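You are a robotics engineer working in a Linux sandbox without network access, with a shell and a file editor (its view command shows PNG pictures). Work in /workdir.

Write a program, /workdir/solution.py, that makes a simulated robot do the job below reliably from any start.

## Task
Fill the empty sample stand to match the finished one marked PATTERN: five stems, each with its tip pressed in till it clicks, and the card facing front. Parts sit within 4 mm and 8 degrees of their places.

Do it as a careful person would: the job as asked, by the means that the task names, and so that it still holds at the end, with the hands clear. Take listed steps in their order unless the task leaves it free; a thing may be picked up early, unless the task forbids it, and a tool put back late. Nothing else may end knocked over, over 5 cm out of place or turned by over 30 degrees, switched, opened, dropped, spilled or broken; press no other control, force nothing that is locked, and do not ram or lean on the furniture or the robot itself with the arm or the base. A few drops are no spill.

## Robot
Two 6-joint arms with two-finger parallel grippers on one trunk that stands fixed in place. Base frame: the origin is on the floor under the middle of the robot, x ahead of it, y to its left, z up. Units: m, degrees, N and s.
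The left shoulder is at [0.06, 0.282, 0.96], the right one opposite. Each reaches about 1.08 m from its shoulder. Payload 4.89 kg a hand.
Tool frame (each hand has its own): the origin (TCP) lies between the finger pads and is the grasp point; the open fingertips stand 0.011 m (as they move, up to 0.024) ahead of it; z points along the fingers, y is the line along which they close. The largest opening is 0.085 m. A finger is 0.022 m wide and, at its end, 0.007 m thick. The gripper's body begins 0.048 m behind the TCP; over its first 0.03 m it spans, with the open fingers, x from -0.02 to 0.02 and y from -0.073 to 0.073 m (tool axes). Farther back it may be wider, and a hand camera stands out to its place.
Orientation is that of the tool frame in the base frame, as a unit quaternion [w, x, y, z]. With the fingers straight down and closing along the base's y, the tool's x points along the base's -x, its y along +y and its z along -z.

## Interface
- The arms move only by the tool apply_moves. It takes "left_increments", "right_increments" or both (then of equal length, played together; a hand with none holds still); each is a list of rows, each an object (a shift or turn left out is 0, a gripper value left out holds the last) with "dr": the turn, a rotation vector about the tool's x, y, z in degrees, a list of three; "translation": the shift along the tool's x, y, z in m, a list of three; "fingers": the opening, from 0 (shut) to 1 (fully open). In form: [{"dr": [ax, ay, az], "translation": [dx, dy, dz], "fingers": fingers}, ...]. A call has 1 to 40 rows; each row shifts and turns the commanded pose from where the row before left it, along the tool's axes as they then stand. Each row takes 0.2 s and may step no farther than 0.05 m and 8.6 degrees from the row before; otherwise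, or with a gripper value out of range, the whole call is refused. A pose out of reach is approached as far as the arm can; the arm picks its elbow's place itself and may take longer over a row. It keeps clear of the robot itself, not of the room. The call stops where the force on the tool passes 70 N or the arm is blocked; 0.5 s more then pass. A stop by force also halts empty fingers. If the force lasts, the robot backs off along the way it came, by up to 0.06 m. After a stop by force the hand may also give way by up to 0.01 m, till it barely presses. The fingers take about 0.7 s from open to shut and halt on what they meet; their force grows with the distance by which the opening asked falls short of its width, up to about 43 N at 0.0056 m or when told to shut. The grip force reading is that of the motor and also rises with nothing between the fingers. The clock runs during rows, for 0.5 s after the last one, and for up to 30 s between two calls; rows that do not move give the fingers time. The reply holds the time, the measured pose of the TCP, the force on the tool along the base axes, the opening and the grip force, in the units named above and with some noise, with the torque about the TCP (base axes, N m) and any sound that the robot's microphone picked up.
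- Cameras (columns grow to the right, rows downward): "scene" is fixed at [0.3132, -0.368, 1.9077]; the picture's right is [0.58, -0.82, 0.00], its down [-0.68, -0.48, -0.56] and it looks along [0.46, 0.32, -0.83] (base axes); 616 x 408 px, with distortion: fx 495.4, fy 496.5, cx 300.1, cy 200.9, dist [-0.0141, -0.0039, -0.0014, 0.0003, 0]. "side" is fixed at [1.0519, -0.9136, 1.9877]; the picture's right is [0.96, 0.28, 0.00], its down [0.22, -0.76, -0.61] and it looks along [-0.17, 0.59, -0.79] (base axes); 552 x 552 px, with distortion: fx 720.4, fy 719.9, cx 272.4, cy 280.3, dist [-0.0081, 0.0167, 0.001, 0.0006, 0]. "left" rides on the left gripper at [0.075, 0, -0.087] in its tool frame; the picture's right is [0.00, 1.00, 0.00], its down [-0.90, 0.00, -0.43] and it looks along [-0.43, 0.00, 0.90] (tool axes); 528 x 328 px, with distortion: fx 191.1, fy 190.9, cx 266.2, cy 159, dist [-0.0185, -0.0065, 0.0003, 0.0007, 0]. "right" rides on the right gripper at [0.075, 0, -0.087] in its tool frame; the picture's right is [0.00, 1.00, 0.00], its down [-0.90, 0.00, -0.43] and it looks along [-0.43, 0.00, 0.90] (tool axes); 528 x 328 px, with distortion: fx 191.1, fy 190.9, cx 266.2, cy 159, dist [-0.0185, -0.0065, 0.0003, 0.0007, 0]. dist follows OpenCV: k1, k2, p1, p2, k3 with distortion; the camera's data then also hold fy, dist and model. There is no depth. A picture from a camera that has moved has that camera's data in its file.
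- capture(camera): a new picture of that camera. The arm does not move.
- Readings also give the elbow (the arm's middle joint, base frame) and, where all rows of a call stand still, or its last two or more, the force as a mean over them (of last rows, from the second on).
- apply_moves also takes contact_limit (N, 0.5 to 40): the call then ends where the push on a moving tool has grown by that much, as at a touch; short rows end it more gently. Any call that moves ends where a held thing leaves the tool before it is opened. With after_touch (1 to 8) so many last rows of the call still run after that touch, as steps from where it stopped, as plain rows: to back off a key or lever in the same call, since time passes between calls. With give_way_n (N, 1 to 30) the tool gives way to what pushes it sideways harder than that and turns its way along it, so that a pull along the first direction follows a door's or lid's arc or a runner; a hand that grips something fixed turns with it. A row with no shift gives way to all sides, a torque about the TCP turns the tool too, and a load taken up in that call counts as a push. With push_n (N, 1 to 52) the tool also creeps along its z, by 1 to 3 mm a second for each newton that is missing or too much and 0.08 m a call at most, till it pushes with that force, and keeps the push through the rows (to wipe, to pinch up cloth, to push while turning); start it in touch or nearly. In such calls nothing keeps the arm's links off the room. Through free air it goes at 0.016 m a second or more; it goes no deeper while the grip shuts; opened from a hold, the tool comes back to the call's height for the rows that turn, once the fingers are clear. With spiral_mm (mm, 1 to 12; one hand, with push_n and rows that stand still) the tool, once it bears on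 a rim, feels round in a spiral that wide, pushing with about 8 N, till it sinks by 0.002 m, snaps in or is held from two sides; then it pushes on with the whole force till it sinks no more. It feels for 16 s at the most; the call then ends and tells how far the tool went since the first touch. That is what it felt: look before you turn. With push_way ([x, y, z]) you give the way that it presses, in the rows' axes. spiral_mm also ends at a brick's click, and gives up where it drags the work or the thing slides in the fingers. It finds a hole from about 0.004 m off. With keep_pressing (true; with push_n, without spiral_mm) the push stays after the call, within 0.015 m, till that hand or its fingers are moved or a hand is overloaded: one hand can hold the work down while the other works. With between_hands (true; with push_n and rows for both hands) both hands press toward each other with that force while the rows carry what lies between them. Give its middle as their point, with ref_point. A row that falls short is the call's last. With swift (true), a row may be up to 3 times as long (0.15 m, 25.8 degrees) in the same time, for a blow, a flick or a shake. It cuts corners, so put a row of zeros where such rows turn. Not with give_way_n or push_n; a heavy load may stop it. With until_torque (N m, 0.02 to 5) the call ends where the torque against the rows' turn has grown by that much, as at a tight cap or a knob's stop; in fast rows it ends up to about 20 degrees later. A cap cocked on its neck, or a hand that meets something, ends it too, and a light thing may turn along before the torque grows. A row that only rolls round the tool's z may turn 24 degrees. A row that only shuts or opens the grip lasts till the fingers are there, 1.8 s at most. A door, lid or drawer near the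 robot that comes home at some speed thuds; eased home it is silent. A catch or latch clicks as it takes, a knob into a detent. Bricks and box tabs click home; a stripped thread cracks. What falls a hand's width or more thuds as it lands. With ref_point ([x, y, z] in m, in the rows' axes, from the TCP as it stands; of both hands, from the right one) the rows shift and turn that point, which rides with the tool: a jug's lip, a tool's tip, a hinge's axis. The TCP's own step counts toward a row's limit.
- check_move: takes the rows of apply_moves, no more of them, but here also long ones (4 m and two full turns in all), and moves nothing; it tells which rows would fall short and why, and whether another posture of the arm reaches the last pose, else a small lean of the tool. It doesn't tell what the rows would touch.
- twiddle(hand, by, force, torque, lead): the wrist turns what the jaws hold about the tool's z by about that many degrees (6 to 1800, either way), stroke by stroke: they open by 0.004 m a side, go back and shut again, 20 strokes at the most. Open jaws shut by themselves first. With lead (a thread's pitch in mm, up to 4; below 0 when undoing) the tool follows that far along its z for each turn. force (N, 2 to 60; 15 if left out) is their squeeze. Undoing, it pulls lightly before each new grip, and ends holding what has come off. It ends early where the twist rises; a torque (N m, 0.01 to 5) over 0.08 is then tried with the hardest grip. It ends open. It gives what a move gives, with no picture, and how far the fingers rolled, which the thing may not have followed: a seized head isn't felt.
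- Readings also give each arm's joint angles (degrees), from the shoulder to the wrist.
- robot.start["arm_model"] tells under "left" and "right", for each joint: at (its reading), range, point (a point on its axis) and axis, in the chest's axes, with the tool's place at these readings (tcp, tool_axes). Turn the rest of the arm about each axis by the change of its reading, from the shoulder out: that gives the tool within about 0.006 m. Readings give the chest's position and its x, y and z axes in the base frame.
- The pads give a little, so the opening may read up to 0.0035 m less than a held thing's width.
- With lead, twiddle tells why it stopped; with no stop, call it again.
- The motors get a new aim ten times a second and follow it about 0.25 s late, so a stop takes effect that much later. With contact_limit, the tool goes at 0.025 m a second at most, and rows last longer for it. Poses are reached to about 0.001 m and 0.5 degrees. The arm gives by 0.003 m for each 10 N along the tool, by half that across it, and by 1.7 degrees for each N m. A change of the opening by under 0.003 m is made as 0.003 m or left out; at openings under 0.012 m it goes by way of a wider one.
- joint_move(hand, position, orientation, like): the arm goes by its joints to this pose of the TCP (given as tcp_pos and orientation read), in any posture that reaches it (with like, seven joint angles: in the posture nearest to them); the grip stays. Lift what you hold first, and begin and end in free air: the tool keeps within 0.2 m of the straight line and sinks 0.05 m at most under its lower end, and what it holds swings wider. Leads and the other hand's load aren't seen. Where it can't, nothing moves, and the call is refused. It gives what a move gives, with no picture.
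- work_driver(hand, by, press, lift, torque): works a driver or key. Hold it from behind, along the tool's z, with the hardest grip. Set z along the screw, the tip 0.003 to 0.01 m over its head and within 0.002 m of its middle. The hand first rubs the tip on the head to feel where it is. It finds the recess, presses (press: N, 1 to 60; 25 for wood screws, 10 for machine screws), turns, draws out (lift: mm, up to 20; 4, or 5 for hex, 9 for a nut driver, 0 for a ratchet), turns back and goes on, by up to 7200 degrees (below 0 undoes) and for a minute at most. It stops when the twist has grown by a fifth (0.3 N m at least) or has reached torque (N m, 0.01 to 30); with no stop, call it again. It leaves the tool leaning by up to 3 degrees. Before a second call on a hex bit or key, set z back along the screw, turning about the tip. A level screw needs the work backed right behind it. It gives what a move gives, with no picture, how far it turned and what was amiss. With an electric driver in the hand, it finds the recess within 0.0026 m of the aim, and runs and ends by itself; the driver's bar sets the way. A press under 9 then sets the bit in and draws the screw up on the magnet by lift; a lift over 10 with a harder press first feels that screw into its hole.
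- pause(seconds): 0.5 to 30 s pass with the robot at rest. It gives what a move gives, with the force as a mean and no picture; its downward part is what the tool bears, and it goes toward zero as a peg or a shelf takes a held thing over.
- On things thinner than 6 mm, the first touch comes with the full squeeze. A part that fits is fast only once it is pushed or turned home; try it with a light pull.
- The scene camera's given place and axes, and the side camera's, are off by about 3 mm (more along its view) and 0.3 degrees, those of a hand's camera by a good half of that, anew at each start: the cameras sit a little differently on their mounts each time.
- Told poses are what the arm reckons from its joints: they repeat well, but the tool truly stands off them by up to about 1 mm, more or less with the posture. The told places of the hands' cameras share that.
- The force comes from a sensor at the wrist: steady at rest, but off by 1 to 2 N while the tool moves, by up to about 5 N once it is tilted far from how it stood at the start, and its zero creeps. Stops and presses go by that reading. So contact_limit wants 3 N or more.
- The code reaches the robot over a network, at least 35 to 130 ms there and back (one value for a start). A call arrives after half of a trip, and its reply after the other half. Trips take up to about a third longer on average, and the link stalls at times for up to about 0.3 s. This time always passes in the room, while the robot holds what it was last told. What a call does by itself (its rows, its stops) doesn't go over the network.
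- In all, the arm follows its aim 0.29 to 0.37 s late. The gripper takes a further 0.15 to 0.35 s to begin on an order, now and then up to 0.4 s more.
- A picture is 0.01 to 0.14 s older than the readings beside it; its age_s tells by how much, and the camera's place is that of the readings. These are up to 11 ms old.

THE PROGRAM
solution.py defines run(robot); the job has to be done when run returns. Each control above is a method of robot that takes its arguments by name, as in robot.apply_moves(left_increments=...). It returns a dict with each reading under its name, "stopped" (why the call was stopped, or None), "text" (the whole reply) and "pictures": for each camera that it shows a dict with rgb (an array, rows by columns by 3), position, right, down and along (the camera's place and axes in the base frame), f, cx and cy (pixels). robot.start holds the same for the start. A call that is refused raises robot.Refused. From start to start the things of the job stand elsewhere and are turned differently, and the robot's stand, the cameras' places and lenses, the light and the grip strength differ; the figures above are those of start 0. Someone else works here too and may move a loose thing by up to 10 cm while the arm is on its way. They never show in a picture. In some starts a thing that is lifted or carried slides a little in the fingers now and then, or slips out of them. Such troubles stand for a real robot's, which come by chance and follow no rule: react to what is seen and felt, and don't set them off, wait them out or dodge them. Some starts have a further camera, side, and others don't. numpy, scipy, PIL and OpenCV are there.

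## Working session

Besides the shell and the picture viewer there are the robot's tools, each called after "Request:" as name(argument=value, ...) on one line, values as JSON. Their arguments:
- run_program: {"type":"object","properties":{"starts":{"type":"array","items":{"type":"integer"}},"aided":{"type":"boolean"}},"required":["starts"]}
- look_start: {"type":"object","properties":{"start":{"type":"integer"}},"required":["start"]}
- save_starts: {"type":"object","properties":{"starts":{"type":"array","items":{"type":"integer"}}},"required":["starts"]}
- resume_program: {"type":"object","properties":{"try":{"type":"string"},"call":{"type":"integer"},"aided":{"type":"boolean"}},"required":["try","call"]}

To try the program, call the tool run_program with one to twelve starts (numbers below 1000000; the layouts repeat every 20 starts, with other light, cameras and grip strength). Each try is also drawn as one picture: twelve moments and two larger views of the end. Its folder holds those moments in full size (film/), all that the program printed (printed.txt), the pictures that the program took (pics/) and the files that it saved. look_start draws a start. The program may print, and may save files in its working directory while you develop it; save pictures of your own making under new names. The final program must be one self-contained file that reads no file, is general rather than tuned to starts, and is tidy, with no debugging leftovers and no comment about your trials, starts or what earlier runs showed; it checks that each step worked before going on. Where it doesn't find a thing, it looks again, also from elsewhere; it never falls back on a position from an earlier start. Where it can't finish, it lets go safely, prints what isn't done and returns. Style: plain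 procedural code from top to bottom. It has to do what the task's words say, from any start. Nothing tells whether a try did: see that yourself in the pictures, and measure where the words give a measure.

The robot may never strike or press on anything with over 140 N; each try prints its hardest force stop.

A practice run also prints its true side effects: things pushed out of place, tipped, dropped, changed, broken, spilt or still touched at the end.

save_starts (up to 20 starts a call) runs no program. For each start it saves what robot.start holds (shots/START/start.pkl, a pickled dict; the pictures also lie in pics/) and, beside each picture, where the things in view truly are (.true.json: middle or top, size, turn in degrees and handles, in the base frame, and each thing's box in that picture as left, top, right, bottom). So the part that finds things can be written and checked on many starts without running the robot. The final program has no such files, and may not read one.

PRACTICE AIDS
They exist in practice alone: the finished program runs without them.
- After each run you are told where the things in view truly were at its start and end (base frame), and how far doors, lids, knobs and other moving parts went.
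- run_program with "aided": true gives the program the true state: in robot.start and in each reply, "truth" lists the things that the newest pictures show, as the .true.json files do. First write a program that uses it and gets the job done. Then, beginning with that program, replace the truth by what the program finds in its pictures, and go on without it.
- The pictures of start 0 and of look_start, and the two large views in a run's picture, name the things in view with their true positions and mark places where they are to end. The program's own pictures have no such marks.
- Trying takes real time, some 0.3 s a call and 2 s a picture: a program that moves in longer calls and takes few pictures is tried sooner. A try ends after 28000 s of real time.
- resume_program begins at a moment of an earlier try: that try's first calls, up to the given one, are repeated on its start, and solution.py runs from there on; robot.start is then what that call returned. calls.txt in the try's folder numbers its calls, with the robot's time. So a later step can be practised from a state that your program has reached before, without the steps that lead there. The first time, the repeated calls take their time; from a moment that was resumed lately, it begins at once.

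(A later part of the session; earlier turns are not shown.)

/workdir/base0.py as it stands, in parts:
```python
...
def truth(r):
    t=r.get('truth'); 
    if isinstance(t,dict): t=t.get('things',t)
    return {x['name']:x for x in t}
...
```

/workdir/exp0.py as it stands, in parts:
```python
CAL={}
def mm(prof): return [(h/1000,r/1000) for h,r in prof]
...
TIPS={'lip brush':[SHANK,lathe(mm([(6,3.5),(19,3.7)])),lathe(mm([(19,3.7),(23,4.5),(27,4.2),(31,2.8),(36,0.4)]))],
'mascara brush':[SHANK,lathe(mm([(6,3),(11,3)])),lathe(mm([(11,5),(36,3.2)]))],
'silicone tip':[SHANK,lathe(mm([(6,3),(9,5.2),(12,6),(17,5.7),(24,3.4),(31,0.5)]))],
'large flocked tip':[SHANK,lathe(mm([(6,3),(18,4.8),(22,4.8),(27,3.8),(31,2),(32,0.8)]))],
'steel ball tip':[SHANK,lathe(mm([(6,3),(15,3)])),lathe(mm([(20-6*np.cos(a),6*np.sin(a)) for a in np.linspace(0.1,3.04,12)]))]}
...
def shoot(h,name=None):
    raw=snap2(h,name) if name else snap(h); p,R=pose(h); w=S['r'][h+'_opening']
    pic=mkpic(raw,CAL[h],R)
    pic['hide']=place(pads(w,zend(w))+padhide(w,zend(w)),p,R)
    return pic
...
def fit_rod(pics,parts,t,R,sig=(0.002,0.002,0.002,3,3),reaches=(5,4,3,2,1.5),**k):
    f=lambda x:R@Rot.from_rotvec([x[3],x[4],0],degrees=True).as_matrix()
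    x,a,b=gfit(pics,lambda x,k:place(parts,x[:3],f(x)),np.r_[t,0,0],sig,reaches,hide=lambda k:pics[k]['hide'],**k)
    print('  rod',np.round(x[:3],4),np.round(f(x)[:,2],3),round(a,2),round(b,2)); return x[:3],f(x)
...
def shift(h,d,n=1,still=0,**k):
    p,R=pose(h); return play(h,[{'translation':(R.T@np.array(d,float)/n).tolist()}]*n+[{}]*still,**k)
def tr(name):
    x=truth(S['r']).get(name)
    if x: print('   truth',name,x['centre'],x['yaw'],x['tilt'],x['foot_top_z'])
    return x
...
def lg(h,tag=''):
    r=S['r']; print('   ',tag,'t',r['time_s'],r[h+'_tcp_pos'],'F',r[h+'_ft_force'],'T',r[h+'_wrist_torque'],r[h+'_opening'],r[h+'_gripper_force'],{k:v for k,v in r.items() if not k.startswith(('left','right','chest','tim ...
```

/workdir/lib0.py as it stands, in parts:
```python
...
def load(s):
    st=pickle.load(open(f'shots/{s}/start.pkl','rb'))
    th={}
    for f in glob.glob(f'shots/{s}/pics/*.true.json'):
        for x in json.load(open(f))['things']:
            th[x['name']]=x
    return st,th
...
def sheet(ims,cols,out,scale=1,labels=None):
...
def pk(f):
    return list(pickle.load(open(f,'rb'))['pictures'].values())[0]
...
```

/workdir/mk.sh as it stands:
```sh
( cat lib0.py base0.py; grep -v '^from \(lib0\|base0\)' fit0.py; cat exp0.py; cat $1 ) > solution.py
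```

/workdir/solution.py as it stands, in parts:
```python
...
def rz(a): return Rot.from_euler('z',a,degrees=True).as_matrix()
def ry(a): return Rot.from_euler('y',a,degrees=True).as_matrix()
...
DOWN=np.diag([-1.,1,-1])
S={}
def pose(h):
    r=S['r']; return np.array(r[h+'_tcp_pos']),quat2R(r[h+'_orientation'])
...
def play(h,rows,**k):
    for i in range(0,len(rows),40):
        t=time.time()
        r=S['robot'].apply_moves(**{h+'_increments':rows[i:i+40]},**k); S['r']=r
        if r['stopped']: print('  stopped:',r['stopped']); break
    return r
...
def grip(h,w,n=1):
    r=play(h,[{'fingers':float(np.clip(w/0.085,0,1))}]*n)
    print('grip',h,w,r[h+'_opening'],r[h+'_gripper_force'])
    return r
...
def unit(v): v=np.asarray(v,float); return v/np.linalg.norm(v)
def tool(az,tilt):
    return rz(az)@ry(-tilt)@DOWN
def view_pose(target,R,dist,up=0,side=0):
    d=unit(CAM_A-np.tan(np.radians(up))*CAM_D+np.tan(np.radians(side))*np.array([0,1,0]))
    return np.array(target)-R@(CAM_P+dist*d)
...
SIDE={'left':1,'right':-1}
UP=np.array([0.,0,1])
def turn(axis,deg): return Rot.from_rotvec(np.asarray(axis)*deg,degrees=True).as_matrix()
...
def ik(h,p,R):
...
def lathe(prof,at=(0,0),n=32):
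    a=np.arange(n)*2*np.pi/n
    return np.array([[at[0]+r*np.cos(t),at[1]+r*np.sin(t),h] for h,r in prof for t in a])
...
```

```bash
cd /workdir && cat runs/009_start2/printed.txt | cut -c1-260
```

```text
  rod [ 0.631  -0.2797  0.758 ] [ 0. -0.  1.] 0.61 0.17
grip right 0 0.012 34.5
    grip t 159.3 [0.6313, -0.2797, 0.7962] F [-0.2, 0.3, -0.3] T [-0.04, -0.01, 0.0] 0.012 34.5 {} []
    lift t 161.4 [0.631, -0.2797, 0.8155] F [0.3, -0.1, -1.3] T [0.02, 0.04, -0.02] 0.012 34.9 {} []
  rod [ 0.6883 -0.0756  0.82  ] [0. 0. 1.] 0.7 0.18
  rod [ 0.6905 -0.0748  0.758 ] [-0.  0.  1.] 0.64 0.28
align [2.2004429  0.82040027 0.        ]
    above t 167.3 [0.6901, -0.0744, 0.8523] F [0.0, 0.4, -1.1] T [-0.05, 0.03, 0.02] 0.012 34.6 {} []
    down 0.5 t 168.7 [0.6908, -0.0749, 0.8505] F [-0.3, 0.4, -0.8] T [-0.06, -0.03, 0.01] 0.012 34.8 {} []
    down -1.0 t 170.0 [0.6907, -0.0747, 0.8496] F [-0.2, 0.5, 1.6] T [-0.1, 0.02, 0.0] 0.012 34.3 {} []
    down -2.5 t 171.3 [0.6907, -0.0746, 0.8489] F [-0.5, 0.4, 2.8] T [-0.08, -0.03, 0.0] 0.012 34.8 {} []
    down -4.0 t 172.7 [0.6907, -0.0746, 0.8483] F [-0.8, 0.5, 4.8] T [-0.08, -0.03, 0.0] 0.012 34.4 {} []
    down -5.5 t 174.0 [0.6908, -0.0744, 0.8472] F [-0.7, 0.6, 6.3] T [-0.1, 0.0, 0.01] 0.012 35.2 {} []
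    down -7.0 t 175.3 [0.6907, -0.0752, 0.8466] F [-1.0, 1.0, 7.0] T [-0.13, -0.03, 0.01] 0.012 34.4 {} []
    down -8.5 t 176.7 [0.6909, -0.0748, 0.846] F [-1.5, 0.7, 9.0] T [-0.12, -0.06, 0.02] 0.012 34.9 {} []
    down -10.0 t 178.0 [0.6912, -0.0745, 0.8436] F [-0.7, 0.1, 6.9] T [-0.06, 0.11, 0.01] 0.012 34.5 {'heard': 'snap'} ['heard: snap']
    down -11.5 t 179.3 [0.6912, -0.075, 0.8435] F [-0.6, 0.5, 10.1] T [-0.07, 0.14, 0.01] 0.012 34.4 {} []
    down -13.0 t 180.6 [0.6909, -0.0742, 0.8434] F [-0.8, -0.9, 12.2] T [0.04, 0.11, 0.01] 0.012 34.8 {} []
   truth steel ball tip [0.691, -0.074, 0.818] -90.0 1 [0.805, 0.832]
    up t 181.8 [0.6903, -0.075, 0.8435] F [-0.1, 0.0, 3.0] T [0.02, 0.06, 0.0] 0.012 34.9 {} []
grip right 0.025 0.0244 0.1
   truth steel ball tip [0.689, -0.075, 0.819] -90.0 0 [0.806, 0.832]
   truth empty sample stand [0.699, -0.032, 0.765] -85.0 0 [0.75, 0.781]
  rod [ 0.6305 -0.3224  0.758 ] [-0. -0.  1.] 0.52 0.19
grip right 0 0.0097 35.2
    grip t 193.4 [0.6307, -0.3222, 0.7918] F [0.1, 1.3, -0.8] T [-0.16, 0.03, 0.0] 0.0097 35.2 {} []
    lift t 195.5 [0.6312, -0.3227, 0.8118] F [0.2, 0.5, -1.4] T [-0.06, 0.04, -0.05] 0.0097 34.6 {} []
  rod [ 0.6863 -0.0342  0.82  ] [ 0. -0.  1.] 0.79 0.31
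  rod [ 0.6871 -0.0332  0.758 ] [ 0. -0.  1.] 0.72 0.27
align [0.80299378 0.9855156  0.        ]
    above t 201.7 [0.6864, -0.0324, 0.8478] F [-0.3, 0.4, 0.0] T [-0.04, -0.02, 0.01] 0.0097 35.1 {} []
    down 0.5 t 203.1 [0.6865, -0.0324, 0.8468] F [-0.8, 0.6, -0.6] T [-0.09, -0.09, 0.01] 0.0097 34.4 {} []
    down -1.0 t 204.4 [0.6866, -0.0324, 0.8455] F [0.4, 0.5, 1.1] T [-0.02, 0.04, 0.0] 0.0097 34.6 {} []
    down -2.5 t 205.7 [0.6868, -0.0322, 0.8453] F [0.3, 0.6, 3.2] T [-0.02, 0.03, 0.01] 0.0097 35.0 {} []
    down -4.0 t 207.0 [0.6871, -0.0313, 0.8449] F [0.3, 0.4, 5.2] T [0.0, 0.03, 0.0] 0.0097 35.0 {} []
    down -5.5 t 208.3 [0.6874, -0.0317, 0.8448] F [0.5, 0.8, 9.2] T [-0.02, 0.07, -0.01] 0.0097 34.9 {} []
    down -7.0 t 209.7 [0.6876, -0.0305, 0.845] F [0.2, 0.2, 10.7] T [-0.01, 0.01, 0.02] 0.0097 34.7 {} []
    down -8.5 t 211.0 [0.6882, -0.0308, 0.8448] F [-0.5, 0.7, 14.4] T [-0.04, -0.04, 0.02] 0.0097 34.7 {} []
    down -10.0 t 212.3 [0.688, -0.0307, 0.8447] F [0.3, 0.6, 16.9] T [-0.04, 0.04, 0.01] 0.0097 34.3 {} []
    down -11.5 t 213.6 [0.6882, -0.0305, 0.8446] F [0.0, 0.7, 20.8] T [-0.05, 0.01, 0.0] 0.0097 34.8 {} []
    down -13.0 t 215.0 [0.6882, -0.0307, 0.8446] F [-0.2, 0.7, 22.6] T [-0.02, -0.01, 0.01] 0.0097 34.1 {} []
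   truth large flocked tip [0.689, -0.031, 0.827] -90.0 1 [0.811, 0.844]
    up t 216.2 [0.6874, -0.0314, 0.845] F [0.0, 0.7, 13.4] T [-0.02, -0.02, 0.01] 0.0097 35.2 {} []
grip right 0.025 0.0248 0.0
   truth large flocked tip [0.56, -0.049, 0.755] 107.0 91 [0.748, 0.762]
   truth empty sample stand [0.699, -0.032, 0.765] -85.0 0 [0.75, 0.781]
  rod [ 0.6311 -0.3638  0.758 ] [-0.  0.  1.] 0.91 0.14
grip right 0 0.0103 34.1
    grip t 228.6 [0.632, -0.3637, 0.7889] F [0.1, 0.4, -1.1] T [-0.05, 0.02, 0.0] 0.0103 34.1 {} []
    lift t 230.7 [0.6324, -0.3641, 0.8089] F [0.0, 0.7, -0.9] T [-0.1, 0.02, -0.02] 0.0103 35.1 {} []
  rod [0.6811 0.0082 0.82  ] [-0.  0.  1.] 0.55 0.2
  rod [0.6842 0.0096 0.758 ] [-0.  0.  1.] 0.65 0.25
align [3.12948738 1.4030452  0.        ]
    above t 237.3 [0.6858, 0.0119, 0.8457] F [-0.4, 0.6, -1.1] T [-0.08, -0.06, -0.01] 0.0115 35.1 {} []
    down 0.5 t 238.7 [0.6857, 0.012, 0.8438] F [-0.3, 0.0, -1.6] T [0.01, -0.04, 0.01] 0.0115 34.5 {} []
    down -1.0 t 240.0 [0.6857, 0.012, 0.8429] F [-0.4, 0.8, -1.3] T [-0.12, -0.05, 0.0] 0.0115 34.9 {} []
    down -2.5 t 241.3 [0.6856, 0.0122, 0.8415] F [-0.1, 0.8, 1.0] T [-0.1, -0.01, -0.01] 0.0115 34.4 {} []
    down -4.0 t 242.7 [0.6858, 0.0123, 0.8412] F [-0.6, 0.9, 3.4] T [-0.1, -0.07, 0.0] 0.0115 34.7 {} []
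    down -5.5 t 244.0 [0.6859, 0.0122, 0.8378] F [0.3, 0.7, 0.0] T [-0.1, 0.06, -0.01] 0.0115 35.1 {} []
    down -7.0 t 245.3 [0.6858, 0.0122, 0.837] F [0.1, 0.6, 0.6] T [-0.09, 0.03, -0.01] 0.0115 35.2 {} []
    down -8.5 t 246.6 [0.6859, 0.0123, 0.836] F [0.3, 1.1, 3.5] T [-0.14, 0.06, 0.0] 0.0115 34.3 {} []
    down -10.0 t 247.9 [0.686, 0.0121, 0.8359] F [0.3, 1.1, 6.6] T [-0.14, 0.07, 0.0] 0.0115 34.8 {} []
    down -11.5 t 249.3 [0.6864, 0.0123, 0.8358] F [-0.7, 0.8, 8.3] T [-0.17, 0.03, 0.0] 0.0115 34.5 {} []
    down -13.0 t 250.6 [0.6863, 0.0118, 0.8357] F [-1.1, 1.4, 10.3] T [-0.21, 0.01, 0.0] 0.0115 34.9 {} []
   truth silicone tip [0.685, 0.012, 0.821] -90.0 4 [0.805, 0.837]
    up t 251.8 [0.6855, 0.0114, 0.8361] F [-0.4, 0.6, 0.6] T [-0.05, -0.05, 0.0] 0.0115 34.9 {} []
grip right 0.025 0.0248 0.0
   truth silicone tip [0.692, 0.026, 0.776] 113.0 112 [0.762, 0.789]
   truth empty sample stand [0.699, -0.032, 0.765] -85.0 0 [0.75, 0.781]
```

```bash
cd /workdir && python3 -c "
from lib0 import *
st,th=load(2)
for j in st['arm_model']['right']['joints'] if isinstance(st['arm_model']['right'],dict) and 'joints' in st['arm_model']['right'] else [st['arm_model']['right']]: print(j)
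print([k for k in st])
print(st['text'])
"
python3 - <<'EOF'
import sys; sys.path.insert(0,'/workdir')
import os; os.chdir('/workdir')
from lib0 import *
ims=[]
for n in ['tip3','over3','above3','in3','tip2','above2','in2','above1','in1']:
    p=pk(f'runs/009_start2/{n}.pkl'); ims.append(p['rgb'][130:260,200:330][::-1,::-1])
sheet(ims,5,'v/a.png',2.4)
EOF
```

```text
{'at': [9.64, 0.33, 0.0, 97.76, 98.14, 89.97, 9.66], 'range': [[-170.0, 170.0], [-95.0, 112.0], [0.0, 0.0], [2.0, 164.0], [-66.0, 273.0], [-170.0, 170.0], [-175.0, 175.0]], 'point': [[0.06, -0.42, 0.0], [0.0369, -0.284, 0.0], [0.0369, -0.284, 0.0], [0.0613, -0.4127, 0.425], [0.4439, -0.3477, 0.3698], [0.4226, -0.2225, 0.3698], [0.5213, -0.2057, 0.2699]], 'axis': [[0.0, 0.0, 1.0], [-0.1675, 0.9859, 0.0], [0.0, 0.0, 0.0], [-0.1675, 0.9859, 0.0], [0.1675, -0.9859, 0.0], [-0.9859, -0.1675, -0.0009], [0.0008, 0.0007, -1.0]], 'slides': [False, False, False, False, False, False, False], 'tcp': [0.5214, -0.2056, 0.1279], 'tool_axes': [[-1.0, 0.0003, -0.0008], [0.0003, 1.0, 0.0007], [0.0008, 0.0007, -1.0]]}
['stopped', 'text', 'time_s', 'left_tcp_pos', 'left_orientation', 'left_ft_force', 'left_wrist_torque', 'left_opening', 'left_gripper_force', 'left_joint angles', 'left_elbow', 'right_tcp_pos', 'right_orientation', 'right_ft_force', 'right_wrist_torque', 'right_opening', 'right_gripper_force', 'right_joint angles', 'right_elbow', 'chest position', 'chest axes', 'pictures', 'arm_model']
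time_s: 0.0
left_tcp_pos: [0.5248, 0.1973, 1.091]
left_orientation: [0.0, 0.0, 1.0, 0.0]
left_ft_force: [0.0, 0.0, 0.0]
left_wrist_torque: [0.0, 0.0, 0.0]
left_opening: 0.0851
left_gripper_force: 0.0
left_joint angles: [10.5, 1.2, 0.0, 96.4, 97.6, 90.0, 10.5]
left_elbow: [0.0679, 0.4109, 1.3851]
right_tcp_pos: [0.5213, -0.2056, 1.088]
right_orientation: [0.0, 0.0, 1.0, 0.0]
right_ft_force: [0.0, 0.0, 0.0]
right_wrist_torque: [0.0, 0.0, 0.0]
right_opening: 0.0851
right_gripper_force: 0.0
right_joint angles: [9.6, 0.3, 0.0, 97.8, 98.1, 90.0, 9.7]
right_elbow: [0.0612, -0.413, 1.385]
chest position: [0.0, -0.0001, 0.96]
chest axes: [[1.0, -0.0002, 0.0], [0.0002, 1.0, 0.0], [0.0, 0.0, 1.0]]
```

View /workdir/v/a.png

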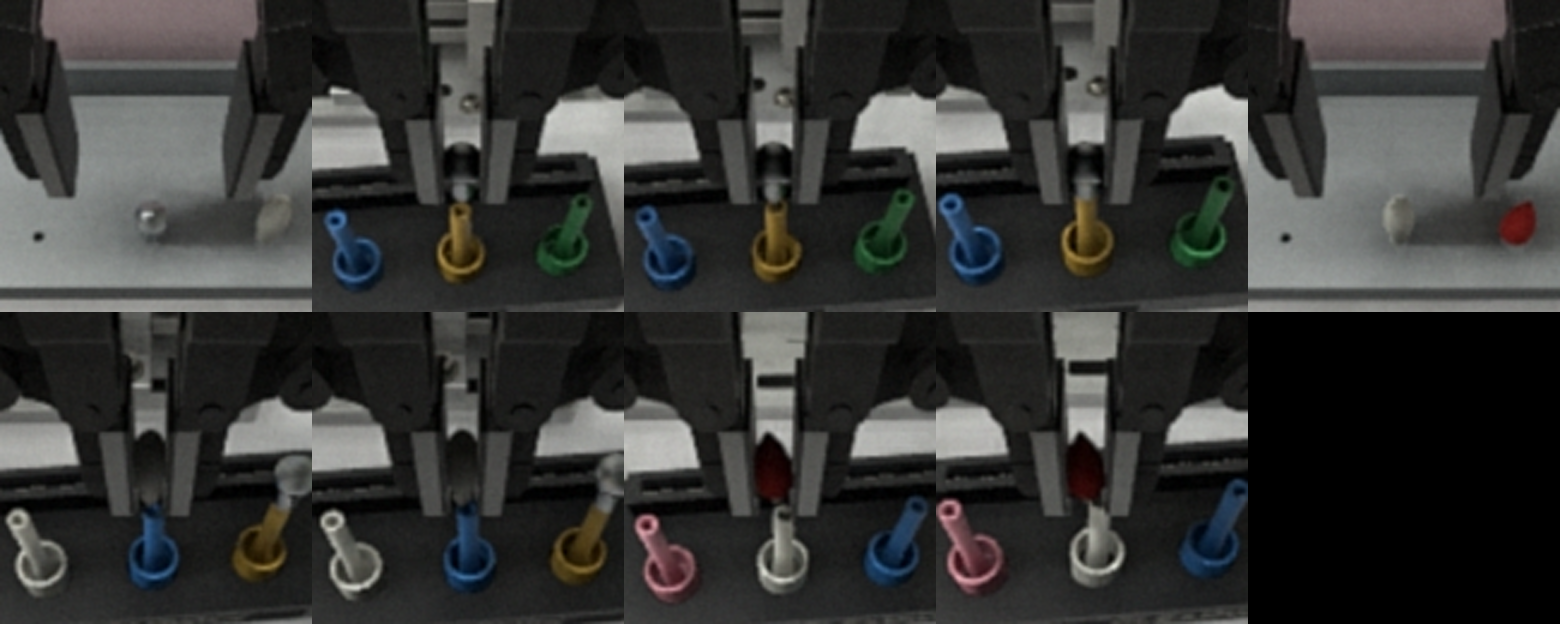

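```bash
cd /workdir && cat >> exp0.py <<'EOF'
def split(R):
    z=R[:,2]; ax=np.cross(-UP,z); sw=ax/max(np.linalg.norm(ax),1e-9)*np.degrees(np.arccos(np.clip(-z[2],-1,1)))
    M=turn(sw,-1)@R@DOWN
    return sw,np.degrees(np.arctan2(M[1,0],M[0,0]))
def leg(h,a,b,step=0.035):
    (p0,R0),(p1,R1)=a,b; s0,t0=split(R0); s1,t1=split(R1); q0,q1=ik(h,p0,R0),ik(h,p1,R1)
    want=SIDE[h]*((q1[5]-q0[5])-(q1[0]-q0[0])); d=t1-t0; d+=360*np.round((want-d)/360)
    n=int(max(1,np.ceil(np.linalg.norm(p1-p0)/step),np.ceil((np.linalg.norm(s1-s0)+abs(d))/8)))
    return [(p0+(p1-p0)*t,turn(s0+(s1-s0)*t,1)@rz(t0+d*t)@DOWN) for t in np.arange(1,n+1)/n]
def move(h,*way,fingers=None,still=1,step=0.035,**k):
    a=pose(h); rows=[]
    for b in way:
        b=(np.array(b[0],float),b[1])
        if ik(h,*b) is None: print('UNREACHABLE',h,b[0]); return
        for c in leg(h,a,b,step):
            rows.append({'translation':(a[1].T@(c[0]-a[0])).tolist(),'dr':Rot.from_matrix(a[1].T@c[1]).as_rotvec(degrees=True).tolist()}); a=c
    if fingers is not None: rows[0]['fingers']=fingers/0.085
    return play(h,rows+[{}]*still,**k)
def travel(h,p,R,z=0.92,**k):
    p0,R0=pose(h); z=max(z,p[2])
    return move(h,([p0[0],p0[1],max(z,p0[2])],R0),([p[0],p[1],z],R),(p,R),**k)
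def axisR(a):
    a=unit(a); ax=np.cross(UP,a); return turn(ax/max(np.linalg.norm(ax),1e-9),np.degrees(np.arccos(a[2])))
EOF
cat > e4.py <<'EOF'
def run(robot):
    S['robot']=robot;S['r']=robot.start
    CAL['right']=np.array([0.00164,-0.00039,-0.00079]);CAL['left']=np.array([0.00048,-0.00152,0.00042])
    h='right'; st=np.array([0.6985,-0.0325,0.75]); yaw=4.55
    grip('left',0)
    for name,c,y,tl,i,hg,L in (('mascara brush',[0.517,-0.076,0.754],-149,94,0,0.017,0.036),('silicone tip',[0.631,-0.364,0.773],0,0,1,0.013,0.031),('large flocked tip',[0.631,-0.322,0.774],0,0,2,0.020,0.032),('steel ball tip',[0.631,-0.28,0.771],0,0,3,0.020,0.026),('lip brush',[0.686,-0.463,0.754],-78,87,4,0.014,0.036)):
        a=rz(y+90)@ry(tl)@UP; f=np.array(c)-a*L/2
        if tl:
            R=tool(y+90,-45); g=f+a*hg; g[2]=0.751; g=g-R@[-0.011*np.sign(R[2,0]*1),0,0.024]
        else:
            f[2]=0.758; R=tool(0,40); g=f+a*hg-R@[0.004,0,0.016]
        print(name,g,ik(h,g,R))
        if name=='lip brush': break
        travel(h,g-0.04*R[:,2],R,fingers=0.04); pic=shoot(h,'tip%d'%i)
        f2,A=fit_rod([pic],TIPS[name][1:],f,axisR(a),(0.002,0.002,0.0001,2 if tl else 0.01,2 if tl else 0.01)); g=g+f2-f; f=f2
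        move(h,(g+[0,0,0.012],R),fingers=0.022)
        if tl:
            shift(h,[0,0,-0.016],8,contact_limit=3); lg(h,'touch'); print(g); shift(h,[0,0,0.0012])
        else: move(h,(g,R))
        grip(h,0); lg(h,'grip'); p,R=pose(h)
        off=R.T@(f-p); off[1]=0; ax=R.T@a
        shift(h,[0,0,0.02],5,1); lg(h,'lift'); shoot(h,'lift%d'%i); tr(name)
        top=st+rz(yaw)@[-0.014,(2-i)*0.042,0.062]
        R=tool(35,np.degrees(np.arctan2(-ax[0],-ax[2]))); print('ax',ax,R@ax)
        Ro=tool(-45,45); travel('left',view_pose(top,Ro,0.22,0,0),Ro)
        travel(h,top-R@off+[0,0,0.006],R)
        for it in range(3):
            p,R=pose(h); pics=[shoot(h,'own%d_%d'%(i,it)),shoot('left','obs%d_%d'%(i,it))]
            pics[1]['hide']=pics[1]['hide']+pics[0]['hide']
            f2,A=fit_rod(pics,TIPS[name],p+R@off,axisR(R@ax),(0.002,0.002,0.002,3,3),reaches=(4,3,2,1.5))
            s2,B=fit_rod(pics,[lathe(mm([(-30,3.2),(0,3.2)]))],top,np.eye(3),(0.002,0.002,0.002,1,1),reaches=(4,3,2,1.5))
            off=R.T@(f2-p); ax=R.T@A[:,2]; top=s2; tr(name)
            d=s2-f2; print('align',d*1000)
            if np.hypot(*d[:2])<0.0003: break
            shift(h,[d[0],d[1],0.003]); shift(h,[0,0,-0.003],1,1)
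        shift(h,[0,0,d[2]+0.001],1,1); z=0.001
        for k in range(14):
            shift(h,[0,0,-0.0012],1,2); z-=0.0012; lg(h,'down %.1f'%(z*1000))
            if S['r'][h+'_ft_force'][2]>22 or 'heard' in S['r']: break
        shoot(h,'in%d'%i); shoot('left','ino%d'%i); tr(name)
        shift(h,[0,0,0.003],1,1); lg(h,'up')
        grip(h,0.02); p,R=pose(h); move(h,(p-0.04*R[:,2],R)); shoot(h,'done%d'%i); tr(name); tr('empty sample stand')
EOF
sh mk.sh e4.py; python3 -c "
exec(open('solution.py').read())
for h in SIDE:
  for az in (0,40,-100): print(h,az,ik(h,np.array([0.6,SIDE[h]*0.3,0.9]),tool(az,0)), split(tool(az,30)))
print(tool(0,-45))
"
```

```text
left 0 [ -1.48991867  15.95766178 109.36069431 125.31835609  90.
  -1.48991867] (array([  0., -30.,   0.]), np.float64(0.0))
left 40 [ -1.48991867  15.95766178 109.36069431 125.31835609  90.
  38.51008133] (array([ 19.28362829, -22.98133329,   0.        ]), np.float64(40.00000000000001))
left -100 [  -1.48991867   15.95766178  109.36069431  125.31835609   90.
 -101.48991867] (array([-29.54423259,   5.20944533,   0.        ]), np.float64(-100.0))
right 0 [ -1.48991867  15.95766178 109.36069431 125.31835609  90.
  -1.48991867] (array([  0., -30.,   0.]), np.float64(0.0))
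right 40 [ -1.48991867  15.95766178 109.36069431 125.31835609  90.
 -41.48991867] (array([ 19.28362829, -22.98133329,   0.        ]), np.float64(40.00000000000001))
right -100 [ -1.48991867  15.95766178 109.36069431 125.31835609  90.
  98.51008133] (array([-29.54423259,   5.20944533,   0.        ]), np.float64(-100.0))
[[-0.70710678  0.         -0.70710678]
 [ 0.          1.          0.        ]
 [ 0.70710678  0.         -0.70710678]]
```

Request:
resume_program(try="007_start2", call=125, aided=true)

```text
start 2: the program ran to its end; ended at 305 s after 134 calls; force stops 0; side effects: none; picture: runs/010_start2/film.png
truly, at the start (base frame, m): empty sample stand middle [0.699, -0.033, 0.765], turned -85.0 degrees; header card middle [0.706, -0.28, 0.808], turned -90.0 degrees; pink sample stem middle [0.553, 0.172, 0.784], turned -88.0 degrees; white sample stem middle [0.548, 0.311, 0.784], turned -88.0 degrees; blue sample stem middle [0.554, 0.126, 0.784], turned -88.0 degrees; gold sample stem middle [0.549, 0.264, 0.784], turned -88.0 degrees; green sample stem middle [0.551, 0.218, 0.784], turned -88.0 degrees; mascara brush middle [0.517, -0.076, 0.754], turned -149.0 degrees; silicone tip middle [0.631, -0.364, 0.773], turned -90.0 degrees; large flocked tip middle [0.631, -0.322, 0.774], turned -90.0 degrees; steel ball tip middle [0.631, -0.28, 0.771], turned -90.0 degrees; lip brush middle [0.686, -0.463, 0.754], turned -78.0 degrees; stem board middle [0.551, 0.218, 0.756], turned -88.0 degrees; tip board middle [0.666, -0.28, 0.765], turned -90.0 degrees; pattern stand middle [0.69, 0.247, 0.803], turned -90.0 degrees; right press trigger middle [0.798, 0.073, 0.785], slid to -0.0 (shut 0.0, open 0.003)
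truly, at the end (base frame, m): empty sample stand middle [0.699, -0.032, 0.765], turned -85.0 degrees; header card middle [0.706, -0.28, 0.808], turned -90.0 degrees; pink sample stem middle [0.678, 0.051, 0.785], turned -88.0 degrees; white sample stem middle [0.682, 0.008, 0.785], turned -100.0 degrees; blue sample stem middle [0.685, -0.033, 0.785], turned -98.0 degrees; gold sample stem middle [0.688, -0.075, 0.785], turned -91.0 degrees; green sample stem middle [0.692, -0.117, 0.785], turned -88.0 degrees; mascara brush middle [0.679, 0.051, 0.824], turned -121.0 degrees; silicone tip middle [0.682, 0.009, 0.821], turned -54.0 degrees; large flocked tip middle [0.685, -0.033, 0.822], turned -55.0 degrees; steel ball tip middle [0.688, -0.075, 0.819], turned -56.0 degrees; lip brush middle [0.686, -0.463, 0.754], turned -78.0 degrees; staking pin middle [0.835, 0.005, 0.796], slid to -0.0 (shut 0.0, open 0.006); right press trigger middle [0.798, 0.073, 0.785], slid to -0.0 (shut 0.0, open 0.003); tip board middle [0.666, -0.28, 0.765], turned -90.0 degrees; finished wand middle [0.847, -0.231, 0.763], turned 88.0 degrees
truly, parts that move: right press trigger slides from 0 (shut) to 3 (open) mm: -0 at the start, -0 to -0 on the way, -0 at the end; staking pin slides from 0 (shut) to 6 (open) mm: -0 at the start, -0 to -0 on the way, -0 at the end
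     0.79282786] [  0.84003887  37.22833567 131.51743707 208.74274039  90.53995522
   0.64352616]
  rod [ 0.6318 -0.2798  0.758 ] [0. 0. 1.] 0.82 0.18
grip right 0 0.012 34.7
    grip t 277.9 [0.6244, -0.2797, 0.7935] F [-0.1, 1.9, -0.3] T [-0.11, -0.05, -0.13] 0.012 34.7 {} []
    lift t 279.9 [0.6246, -0.2797, 0.8137] F [-0.8, 0.7, -1.3] T [-0.01, -0.22, -0.06] 0.012 35.1 {} []
   truth steel ball tip [0.631, -0.28, 0.791] -90.0 1 [0.778, 0.804]
ax [-6.45995948e-01  5.01968878e-04 -7.63340673e-01] [-2.87917520e-04  4.11188833e-04  9.99999874e-01]
  rod [ 0.6882 -0.0767  0.8166] [ 0.011 -0.013  1.   ] 0.66 0.21
  rod [ 0.6885 -0.0755  0.812 ] [ 0.001 -0.001  1.   ] 0.77 0.18
   truth steel ball tip [0.688, -0.076, 0.83] -56.0 0 [0.817, 0.843]
align [ 0.32918465  1.1916013  -4.62725515]
  rod [ 0.6885 -0.0753  0.8166] [ 0.016 -0.023  1.   ] 0.76 0.22
  rod [ 0.6883 -0.0754  0.8118] [ 0.004 -0.008  1.   ] 0.65 0.19
   truth steel ball tip [0.688, -0.075, 0.83] -56.0 0 [0.817, 0.843]
align [-0.19242599 -0.08068179 -4.80064888]
    down -0.2 t 290.6 [0.6824, -0.0788, 0.8476] F [-0.8, 1.3, 0.3] T [-0.03, -0.18, -0.1] 0.012 34.8 {} []
    down -1.4 t 291.9 [0.6825, -0.0785, 0.847] F [-0.2, 1.6, 1.5] T [-0.08, -0.09, -0.11] 0.012 34.3 {} []
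    down -2.6 t 293.2 [0.6822, -0.0784, 0.8463] F [-0.3, 1.7, 3.7] T [-0.11, -0.06, -0.11] 0.012 34.6 {} []
    down -3.8 t 294.6 [0.6822, -0.0784, 0.8461] F [-0.2, 1.7, 4.2] T [-0.12, -0.05, -0.11] 0.012 34.4 {} []
    down -5.0 t 295.9 [0.6825, -0.0787, 0.8457] F [0.0, 1.7, 6.0] T [-0.1, -0.04, -0.09] 0.012 34.6 {} []
    down -6.2 t 297.2 [0.6827, -0.0787, 0.8446] F [-0.8, 1.5, 6.4] T [-0.08, -0.13, -0.12] 0.012 34.4 {} []
    down -7.4 t 298.5 [0.6828, -0.0788, 0.8441] F [-0.5, 1.5, 7.7] T [-0.07, -0.1, -0.11] 0.012 34.6 {} []
    down -8.6 t 299.9 [0.6828, -0.0788, 0.8435] F [-0.8, 1.6, 9.1] T [-0.05, -0.15, -0.13] 0.012 35.1 {} []
    down -9.8 t 301.2 [0.6821, -0.0785, 0.8408] F [0.5, 0.9, 6.6] T [0.02, -0.09, -0.04] 0.012 35.4 {'heard': 'snap'} ['heard: snap']
   truth steel ball tip [0.688, -0.075, 0.819] -56.0 0 [0.805, 0.832]
    up t 302.4 [0.682, -0.0786, 0.8412] F [0.1, 0.7, 0.8] T [0.02, -0.08, -0.04] 0.012 34.5 {} []
grip right 0.02 0.0205 0.1
   truth steel ball tip [0.688, -0.075, 0.819] -56.0 0 [0.806, 0.832]
   truth empty sample stand [0.699, -0.032, 0.765] -85.0 0 [0.75, 0.781]
lip brush [ 0.69108428 -0.4619193   0.77574874] [-10.11594482  58.05092134  57.66073692  72.8988987  105.4390443
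 -16.03229805]
```

```bash
cd /workdir && cat runs/010_start2/printed.txt | cut -c1-200 | head -110
python3 - <<'EOF'
import sys; sys.path.insert(0,'/workdir')
from lib0 import *
ims=[]
for i in range(4):
  for n in [f'tip{i}',f'lift{i}',f'own{i}_0',f'obs{i}_0',f'ino{i}']:
    p=pk(f'runs/010_start2/{n}.pkl'); r=(110,210) if n[:3] in('obs','ino') else (140,240); ims.append(p['rgb'][r[0]:r[1],215:315][::-1,::-1])
sheet(ims,5,'v/a.png',3)
EOF
```

```text
grip left 0 0.0 28.3
mascara brush [ 0.52122065 -0.08302434  0.77574874] [  5.78050231  35.5345697  109.12923783 121.58557536  50.23003624
  56.3337533 ]
  rod [ 0.5069 -0.0584  0.7553] [ 0.486 -0.872 -0.065] 0.45 0.26
  stopped: stopped in row 8 (right hand): the force on the tool changed by as much as was asked; the commanded pose now lies on the row's line, as far along as the tool got
    touch t 160.5 [0.5201, -0.0812, 0.7748] F [-0.2, 0.4, -0.7] T [0.1, 0.1, 0.03] 0.0223 0.0 {} ["stopped in row 8 (right hand): the force on the tool changed by as much as was asked; the commanded p
[ 0.52037788 -0.08083439  0.77575122]
grip right 0 0.0097 35.3
    grip t 162.8 [0.5198, -0.081, 0.7759] F [-0.1, 0.5, -1.9] T [0.16, 0.13, 0.04] 0.0097 35.3 {} []
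    lift t 164.7 [0.5199, -0.0811, 0.7955] F [0.0, 0.9, -1.8] T [0.12, 0.13, 0.01] 0.0097 35.4 {} []
   truth mascara brush [0.517, -0.077, 0.775] -142.0 94 [0.766, 0.783]
ax [-0.75774007 -0.00292437 -0.65254995] [ 0.00167735 -0.00239551  0.99999572]
  rod [0.6779 0.0506 0.8195] [ 0.041 -0.055  0.998] 0.81 0.21
  rod [0.6788 0.0507 0.8126] [-0.006  0.001  1.   ] 0.71 0.15
   truth mascara brush [0.678, 0.05, 0.838] -120.0 2 [0.82, 0.856]
align [ 0.83431467  0.10135452 -6.89951327]
  rod [0.678  0.0504 0.8196] [ 0.045 -0.054  0.998] 0.73 0.19
  rod [0.6788 0.0508 0.8128] [-0.007  0.006  1.   ] 0.7 0.17
   truth mascara brush [0.678, 0.05, 0.838] -120.0 2 [0.82, 0.856]
align [ 0.75448421  0.34774338 -6.8511761 ]
  rod [0.6801 0.0502 0.8198] [ 0.024 -0.025  0.999] 0.63 0.16
  rod [0.6785 0.0511 0.8107] [-0.006  0.004  1.   ] 0.76 0.16
   truth mascara brush [0.68, 0.05, 0.838] -120.0 2 [0.82, 0.856]
align [-1.62582789  0.94174033 -9.1264588 ]
    down -0.2 t 184.2 [0.6602, 0.0387, 0.8338] F [-0.8, 1.4, 2.3] T [-0.01, -0.16, -0.13] 0.0097 34.9 {} []
    down -1.4 t 185.6 [0.6601, 0.0385, 0.8331] F [-0.7, 1.3, 3.3] T [0.03, -0.18, -0.11] 0.0097 34.7 {} []
    down -2.6 t 186.9 [0.6607, 0.0393, 0.8326] F [-0.8, 0.8, 4.8] T [0.07, -0.25, -0.12] 0.0097 34.5 {} []
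    down -3.8 t 188.2 [0.6607, 0.0392, 0.8324] F [-0.8, 0.8, 5.5] T [0.07, -0.24, -0.12] 0.0097 34.4 {} []
    down -5.0 t 189.5 [0.6605, 0.0392, 0.8318] F [-1.1, 0.7, 6.7] T [0.1, -0.29, -0.12] 0.0097 34.8 {} []
    down -6.2 t 190.8 [0.6607, 0.0392, 0.8308] F [-0.7, 0.6, 7.1] T [0.12, -0.28, -0.08] 0.0097 34.5 {} []
    down -7.4 t 192.2 [0.6608, 0.0391, 0.8303] F [-0.5, 0.4, 8.0] T [0.17, -0.32, -0.05] 0.0097 35.0 {} []
    down -8.6 t 193.5 [0.6609, 0.0386, 0.8274] F [0.2, 1.0, 6.5] T [0.05, -0.15, -0.06] 0.0097 35.3 {'heard': 'snap'} ['heard: snap']
   truth mascara brush [0.679, 0.051, 0.823] -120.0 2 [0.805, 0.842]
    up t 194.8 [0.6608, 0.0385, 0.8279] F [-0.2, 0.9, 0.9] T [0.04, -0.11, -0.04] 0.0097 35.2 {} []
grip right 0.02 0.0205 0.0
   truth mascara brush [0.679, 0.051, 0.824] -120.0 1 [0.806, 0.842]
   truth empty sample stand [0.699, -0.032, 0.765] -85.0 0 [0.75, 0.781]
silicone tip [ 0.62377958 -0.364       0.78582786] [-11.16694097  37.72877917 134.59257839 211.78301342  82.84883395
  -8.59920614]
  rod [ 0.6323 -0.3642  0.758 ] [ 0. -0.  1.] 0.95 0.18
grip right 0 0.0103 34.4
    grip t 205.8 [0.6245, -0.3645, 0.7896] F [-1.8, -0.1, 9.2] T [-0.21, -0.12, -0.17] 0.0103 34.4 {} []
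    lift t 207.8 [0.6253, -0.3637, 0.8056] F [-0.9, 0.7, -1.0] T [0.0, -0.21, -0.07] 0.0103 35.1 {} []
   truth silicone tip [0.632, -0.364, 0.789] -90.0 1 [0.774, 0.805]
ax [-0.64937588  0.0020769  -0.76046476] [-0.00119126  0.00170129  0.99999784]
  rod [0.6787 0.0076 0.8164] [-0.001  0.007  1.   ] 0.67 0.23
  rod [0.682  0.0086 0.81  ] [ 0.    -0.001  1.   ] 0.58 0.26
   truth silicone tip [0.679, 0.008, 0.832] -54.0 0 [0.816, 0.847]
align [ 3.33715449  0.96681656 -6.32292722]
  rod [0.6825 0.0084 0.8172] [0.002 0.004 1.   ] 0.74 0.23
  rod [0.682  0.0086 0.8088] [0.002 0.001 1.   ] 0.85 0.22
   truth silicone tip [0.683, 0.009, 0.832] -54.0 0 [0.816, 0.847]
align [-0.55324642  0.18187274 -8.44650519]
  rod [0.6819 0.0094 0.8174] [0.001 0.007 1.   ] 0.78 0.24
  rod [0.6819 0.0087 0.809 ] [-0.002  0.001  1.   ] 0.83 0.21
   truth silicone tip [0.682, 0.009, 0.832] -54.0 0 [0.816, 0.847]
align [ 0.01586424 -0.64702137 -8.41250763]
    down -0.2 t 223.8 [0.6764, 0.0043, 0.8422] F [-1.1, 1.1, 3.8] T [0.03, -0.21, -0.11] 0.0115 35.4 {} []
    down -1.4 t 225.1 [0.6768, 0.0043, 0.8415] F [-1.2, 1.1, 5.3] T [0.06, -0.27, -0.11] 0.0115 34.6 {} []
    down -2.6 t 226.4 [0.6769, 0.0045, 0.8414] F [-1.4, 1.3, 6.1] T [0.02, -0.26, -0.14] 0.0115 34.9 {} []
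    down -3.8 t 227.8 [0.6771, 0.0046, 0.8406] F [-1.2, 1.2, 6.6] T [0.03, -0.23, -0.11] 0.0115 35.2 {} []
    down -5.0 t 229.1 [0.6767, 0.0045, 0.8401] F [-0.8, 0.4, 7.6] T [0.15, -0.22, -0.04] 0.0115 35.3 {} []
    down -6.2 t 230.4 [0.6768, 0.005, 0.8393] F [-1.1, 0.5, 9.1] T [0.13, -0.22, -0.07] 0.0115 34.9 {} []
    down -7.4 t 231.8 [0.6767, 0.0043, 0.8368] F [-0.2, 1.8, 8.7] T [0.0, -0.13, -0.08] 0.0115 34.6 {'heard': 'snap'} ['heard: snap']
   truth silicone tip [0.682, 0.008, 0.821] -54.0 0 [0.805, 0.836]
    up t 233.0 [0.6768, 0.0043, 0.837] F [0.0, 1.8, 3.9] T [-0.06, -0.09, -0.1] 0.0115 34.7 {} []
grip right 0.02 0.02 0.0
   truth silicone tip [0.682, 0.009, 0.821] -54.0 0 [0.806, 0.837]
   truth empty sample stand [0.699, -0.032, 0.765] -85.0 0 [0.75, 0.781]
large flocked tip [ 0.62377958 -0.322       0.79282786] [ -5.11427115  36.78510133 133.42755524 210.10015402  86.71517436
  -3.92205969]
  rod [ 0.6325 -0.3225  0.758 ] [ 0. -0.  1.] 0.49 0.28
grip right 0 0.0099 34.4
    grip t 244.3 [0.6251, -0.323, 0.7925] F [-0.6, 1.4, 0.1] T [-0.06, -0.09, -0.1] 0.0099 34.4 {} []
    lift t 246.3 [0.6249, -0.3231, 0.8134] F [-0.3, 1.5, -1.3] T [-0.07, -0.17, -0.13] 0.0099 34.9 {} []
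   truth large flocked tip [0.631, -0.323, 0.795] -90.0 2 [0.779, 0.812]
ax [-0.64115589  0.00495854 -0.76739465] [-0.0028441   0.0040618   0.99998771]
  rod [ 0.684  -0.0329  0.819 ] [-0.016  0.032  0.999] 0.51 0.22
  rod [ 0.6851 -0.0336  0.8117] [ 0.008 -0.005  1.   ] 0.68 0.22
   truth large flocked tip [0.684, -0.034, 0.835] -55.0 2 [0.818, 0.851]
align [ 1.11031211 -0.63823588 -7.26885892]
  rod [ 0.6851 -0.0336  0.8191] [ 0.027 -0.033  0.999] 0.44 0.22
  rod [ 0.685  -0.0335  0.8116] [0.002 0.003 1.   ] 0.69 0.23
   truth large flocked tip [0.685, -0.035, 0.835] -55.0 2 [0.818, 0.851]
align [-0.12650032  0.13453325 -7.44731108]
    down -0.2 t 257.2 [0.6794, -0.0385, 0.8458] F [-0.5, 1.7, 2.0] T [-0.06, -0.14, -0.12] 0.0099 35.5 {} []
    down -1.4 t 258.5 [0.679, -0.0382, 0.8452] F [-0.4, 1.7, 4.0] T [-0.07, -0.12, -0.11] 0.0099 35.0 {} []
    down -2.6 t 259.9 [0.6791, -0.0384, 0.8447] F [-0.6, 1.9, 6.0] T [-0.07, -0.15, -0.14] 0.0099 34.8 {} []
    down -3.8 t 261.2 [0.679, -0.0384, 0.8446] F [-0.3, 2.0, 6.5] T [-0.07, -0.13, -0.13] 0.0099 35.1 {} []
    down -5.0 t 262.5 [0.6791, -0.0385, 0.8435] F [-0.2, 1.1, 6.5] T [0.06, -0.15, -0.04] 0.0099 34.8 {} []
    down -6.2 t 263.8 [0.6793, -0.0384, 0.843] F [0.1, 1.4, 7.8] T [0.02, -0.1, -0.04] 0.0099 34.9 {} []
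    down -7.4 t 265.2 [0.6794, -0.0383, 0.8425] F [-0.2, 1.5, 9.1] T [0.01, -0.13, -0.07] 0.0099 35.1 {} []
    down -8.6 t 266.6 [0.6796, -0.0381, 0.8396] F [-0.2, 2.1, 6.5] T [-0.09, -0.1, -0.12] 0.0099 35.0 {'heard': 'snap'} ['heard: snap']
   truth large flocked tip [0.685, -0.035, 0.822] -55.0 2 [0.805, 0.838]
    up t 267.9 [0.6792, -0.0386, 0.8401] F [0.0, 1.7, 1.2] T [-0.07, -0.07, -0.09] 0.0097 34.5 {} []
grip right 0.02 0.02 0.0
   truth large flocked tip [0.685, -0.033, 0.822] -55.0 1 [0.806, 0.838]
   truth empty sample stand [0.699, -0.032, 0.765] -85.0 0 [0.75, 0.781]
steel ball tip [ 0.62377958 -0.28        0.79282786] [  0.84003887  37.22833567 131.51743707 208.74274039  90.53995522
   0.64352616]
  rod [ 0.6318 -0.2798  0.758 ] [0. 0. 1.] 0.82 0.18
grip right 0 0.012 34.7
    grip t 277.9 [0.6244, -0.2797, 0.7935] F [-0.1, 1.9, -0.3] T [-0.11, -0.05, -0.13] 0.012 34.7 {} []
    lift t 279.9 [0.6246, -0.2797, 0.8137] F [-0.8, 0.7, -1.3] T [-0.01, -0.22, -0.06] 0.012 35.1 {} []
   truth steel ball tip [0.631, -0.28, 0.791] -90.0 1 [0.778, 0.804]
ax [-6.45995948e-01  5.01968878e-04 -7.63340673e-01] [-2.87917520e-04  4.11188833e-04  9.99999874e-01]
  rod [ 0.6882 -0.0767  0.8166] [ 0.011 -0.013  1.   ] 0.66 0.21
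  rod [ 0.6885 -0.0755  0.812 ] [ 0.001 -0.001  1.   ] 0.77 0.18
   truth steel ball tip [0.688, -0.076, 0.83] -56.0 0 [0.817, 0.843]
align [ 0.32918465  1.1916013  -4.62725515]
```

View /workdir/v/a.png

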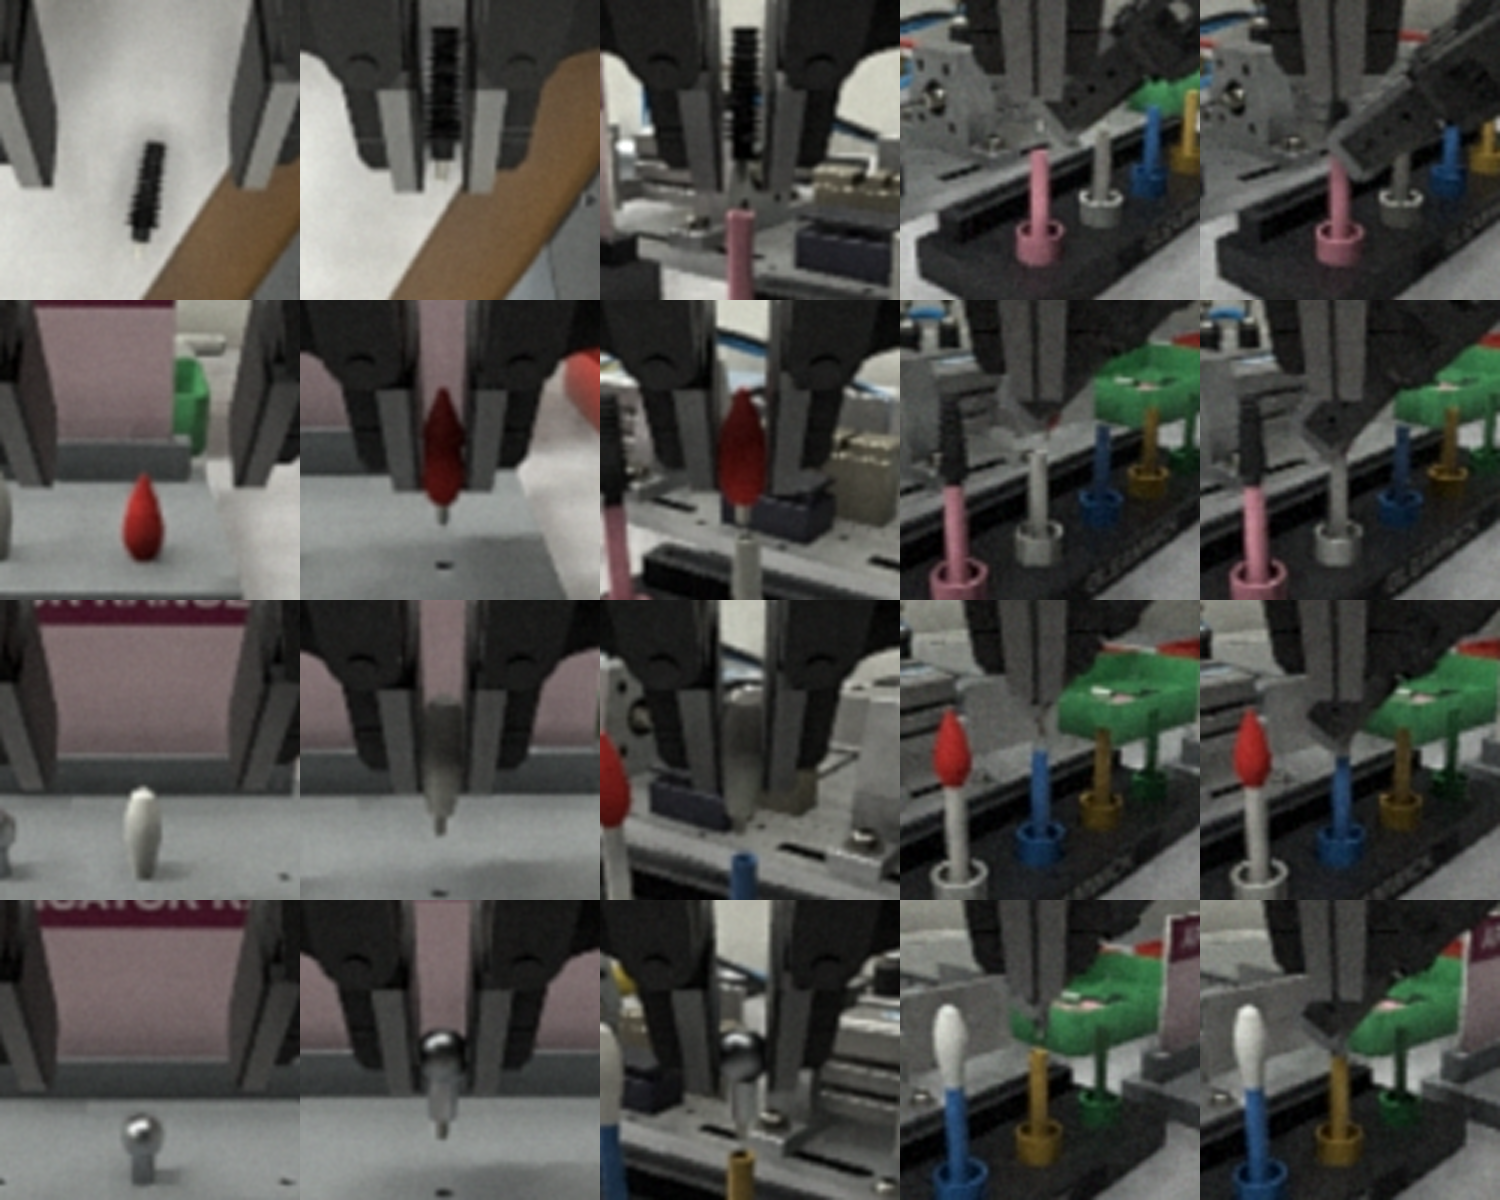

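```bash
cd /workdir && sed -n 124,160p runs/010_start2/calls.txt | tr '\n' ';'
cat > e5.py <<'EOF'
def run(robot):
    S['robot']=robot;S['r']=robot.start
    h='right'; R=tool(35,49.3); P=np.array([0.6607,0.0391,0.8385])
    ex=rz(35)@[1,0,0]; ey=rz(35)@[0,1,0]
    move(h,(P+[0,0,0.004],R))
    for e,offs in ((ex,(0,0.8,1.6,2.4,3.2,4,-0.8,-1.6,-2.4,-3.2,-4)),(ey,(0,0.8,1.6,2.4,-0.8,-1.6,-2.4))):
        for o in offs:
            move(h,(P+e*o/1000+[0,0,0.004],R)); move(h,(P+e*o/1000,R)); p0=pose(h)[0]; F0=S['r'][h+'_ft_force'][2]; out=[]
            for k in range(9):
                shift(h,[0,0,-0.0015],1,2); F=S['r'][h+'_ft_force'][2]-F0; out.append('%.1f:%.1f'%((pose(h)[0][2]-0.835)*1000,F))
                if F>6.3 or (pose(h)[0][2]<0.8295): break
            d=(pose(h)[0]-P)*1000
            print(o,'start %.1f %.1f'%((p0-P)@ex*1000,(p0-P)@ey*1000),'end %.1f %.1f'%(d@ex,d@ey),*out,S['r'].get('heard'))
            shift(h,[0,0,0.015],3,1); T=truth(S['r'])
        shoot(h,'x'); tr('mascara brush'); tr('pink sample stem')
EOF
sh mk.sh e5.py
```

```text
124 147.0 s capture;125 150.3 s apply_moves;126 151.6 s apply_moves;127 156.9 s apply_moves;128 157.0 s capture;129 158.2 s apply_moves;130 160.5 s apply_moves;131 161.5 s apply_moves;132 162.8 s apply_moves;133 164.7 s apply_moves;134 164.8 s capture;135 168.7 s apply_moves;136 175.0 s apply_moves;137 175.2 s capture;138 175.3 s capture;139 176.3 s apply_moves;140 177.4 s apply_moves;141 177.4 s capture;142 177.5 s capture;143 178.5 s apply_moves;144 179.6 s apply_moves;145 179.7 s capture;146 179.7 s capture;147 180.7 s apply_moves;148 181.8 s apply_moves;149 182.9 s apply_moves;150 184.2 s apply_moves;151 185.6 s apply_moves;152 186.9 s apply_moves;153 188.2 s apply_moves;154 189.5 s apply_moves;155 190.8 s apply_moves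;156 192.2 s apply_moves;157 193.5 s apply_moves;158 193.6 s capture;159 193.6 s capture;160 194.8 s apply_moves;
```

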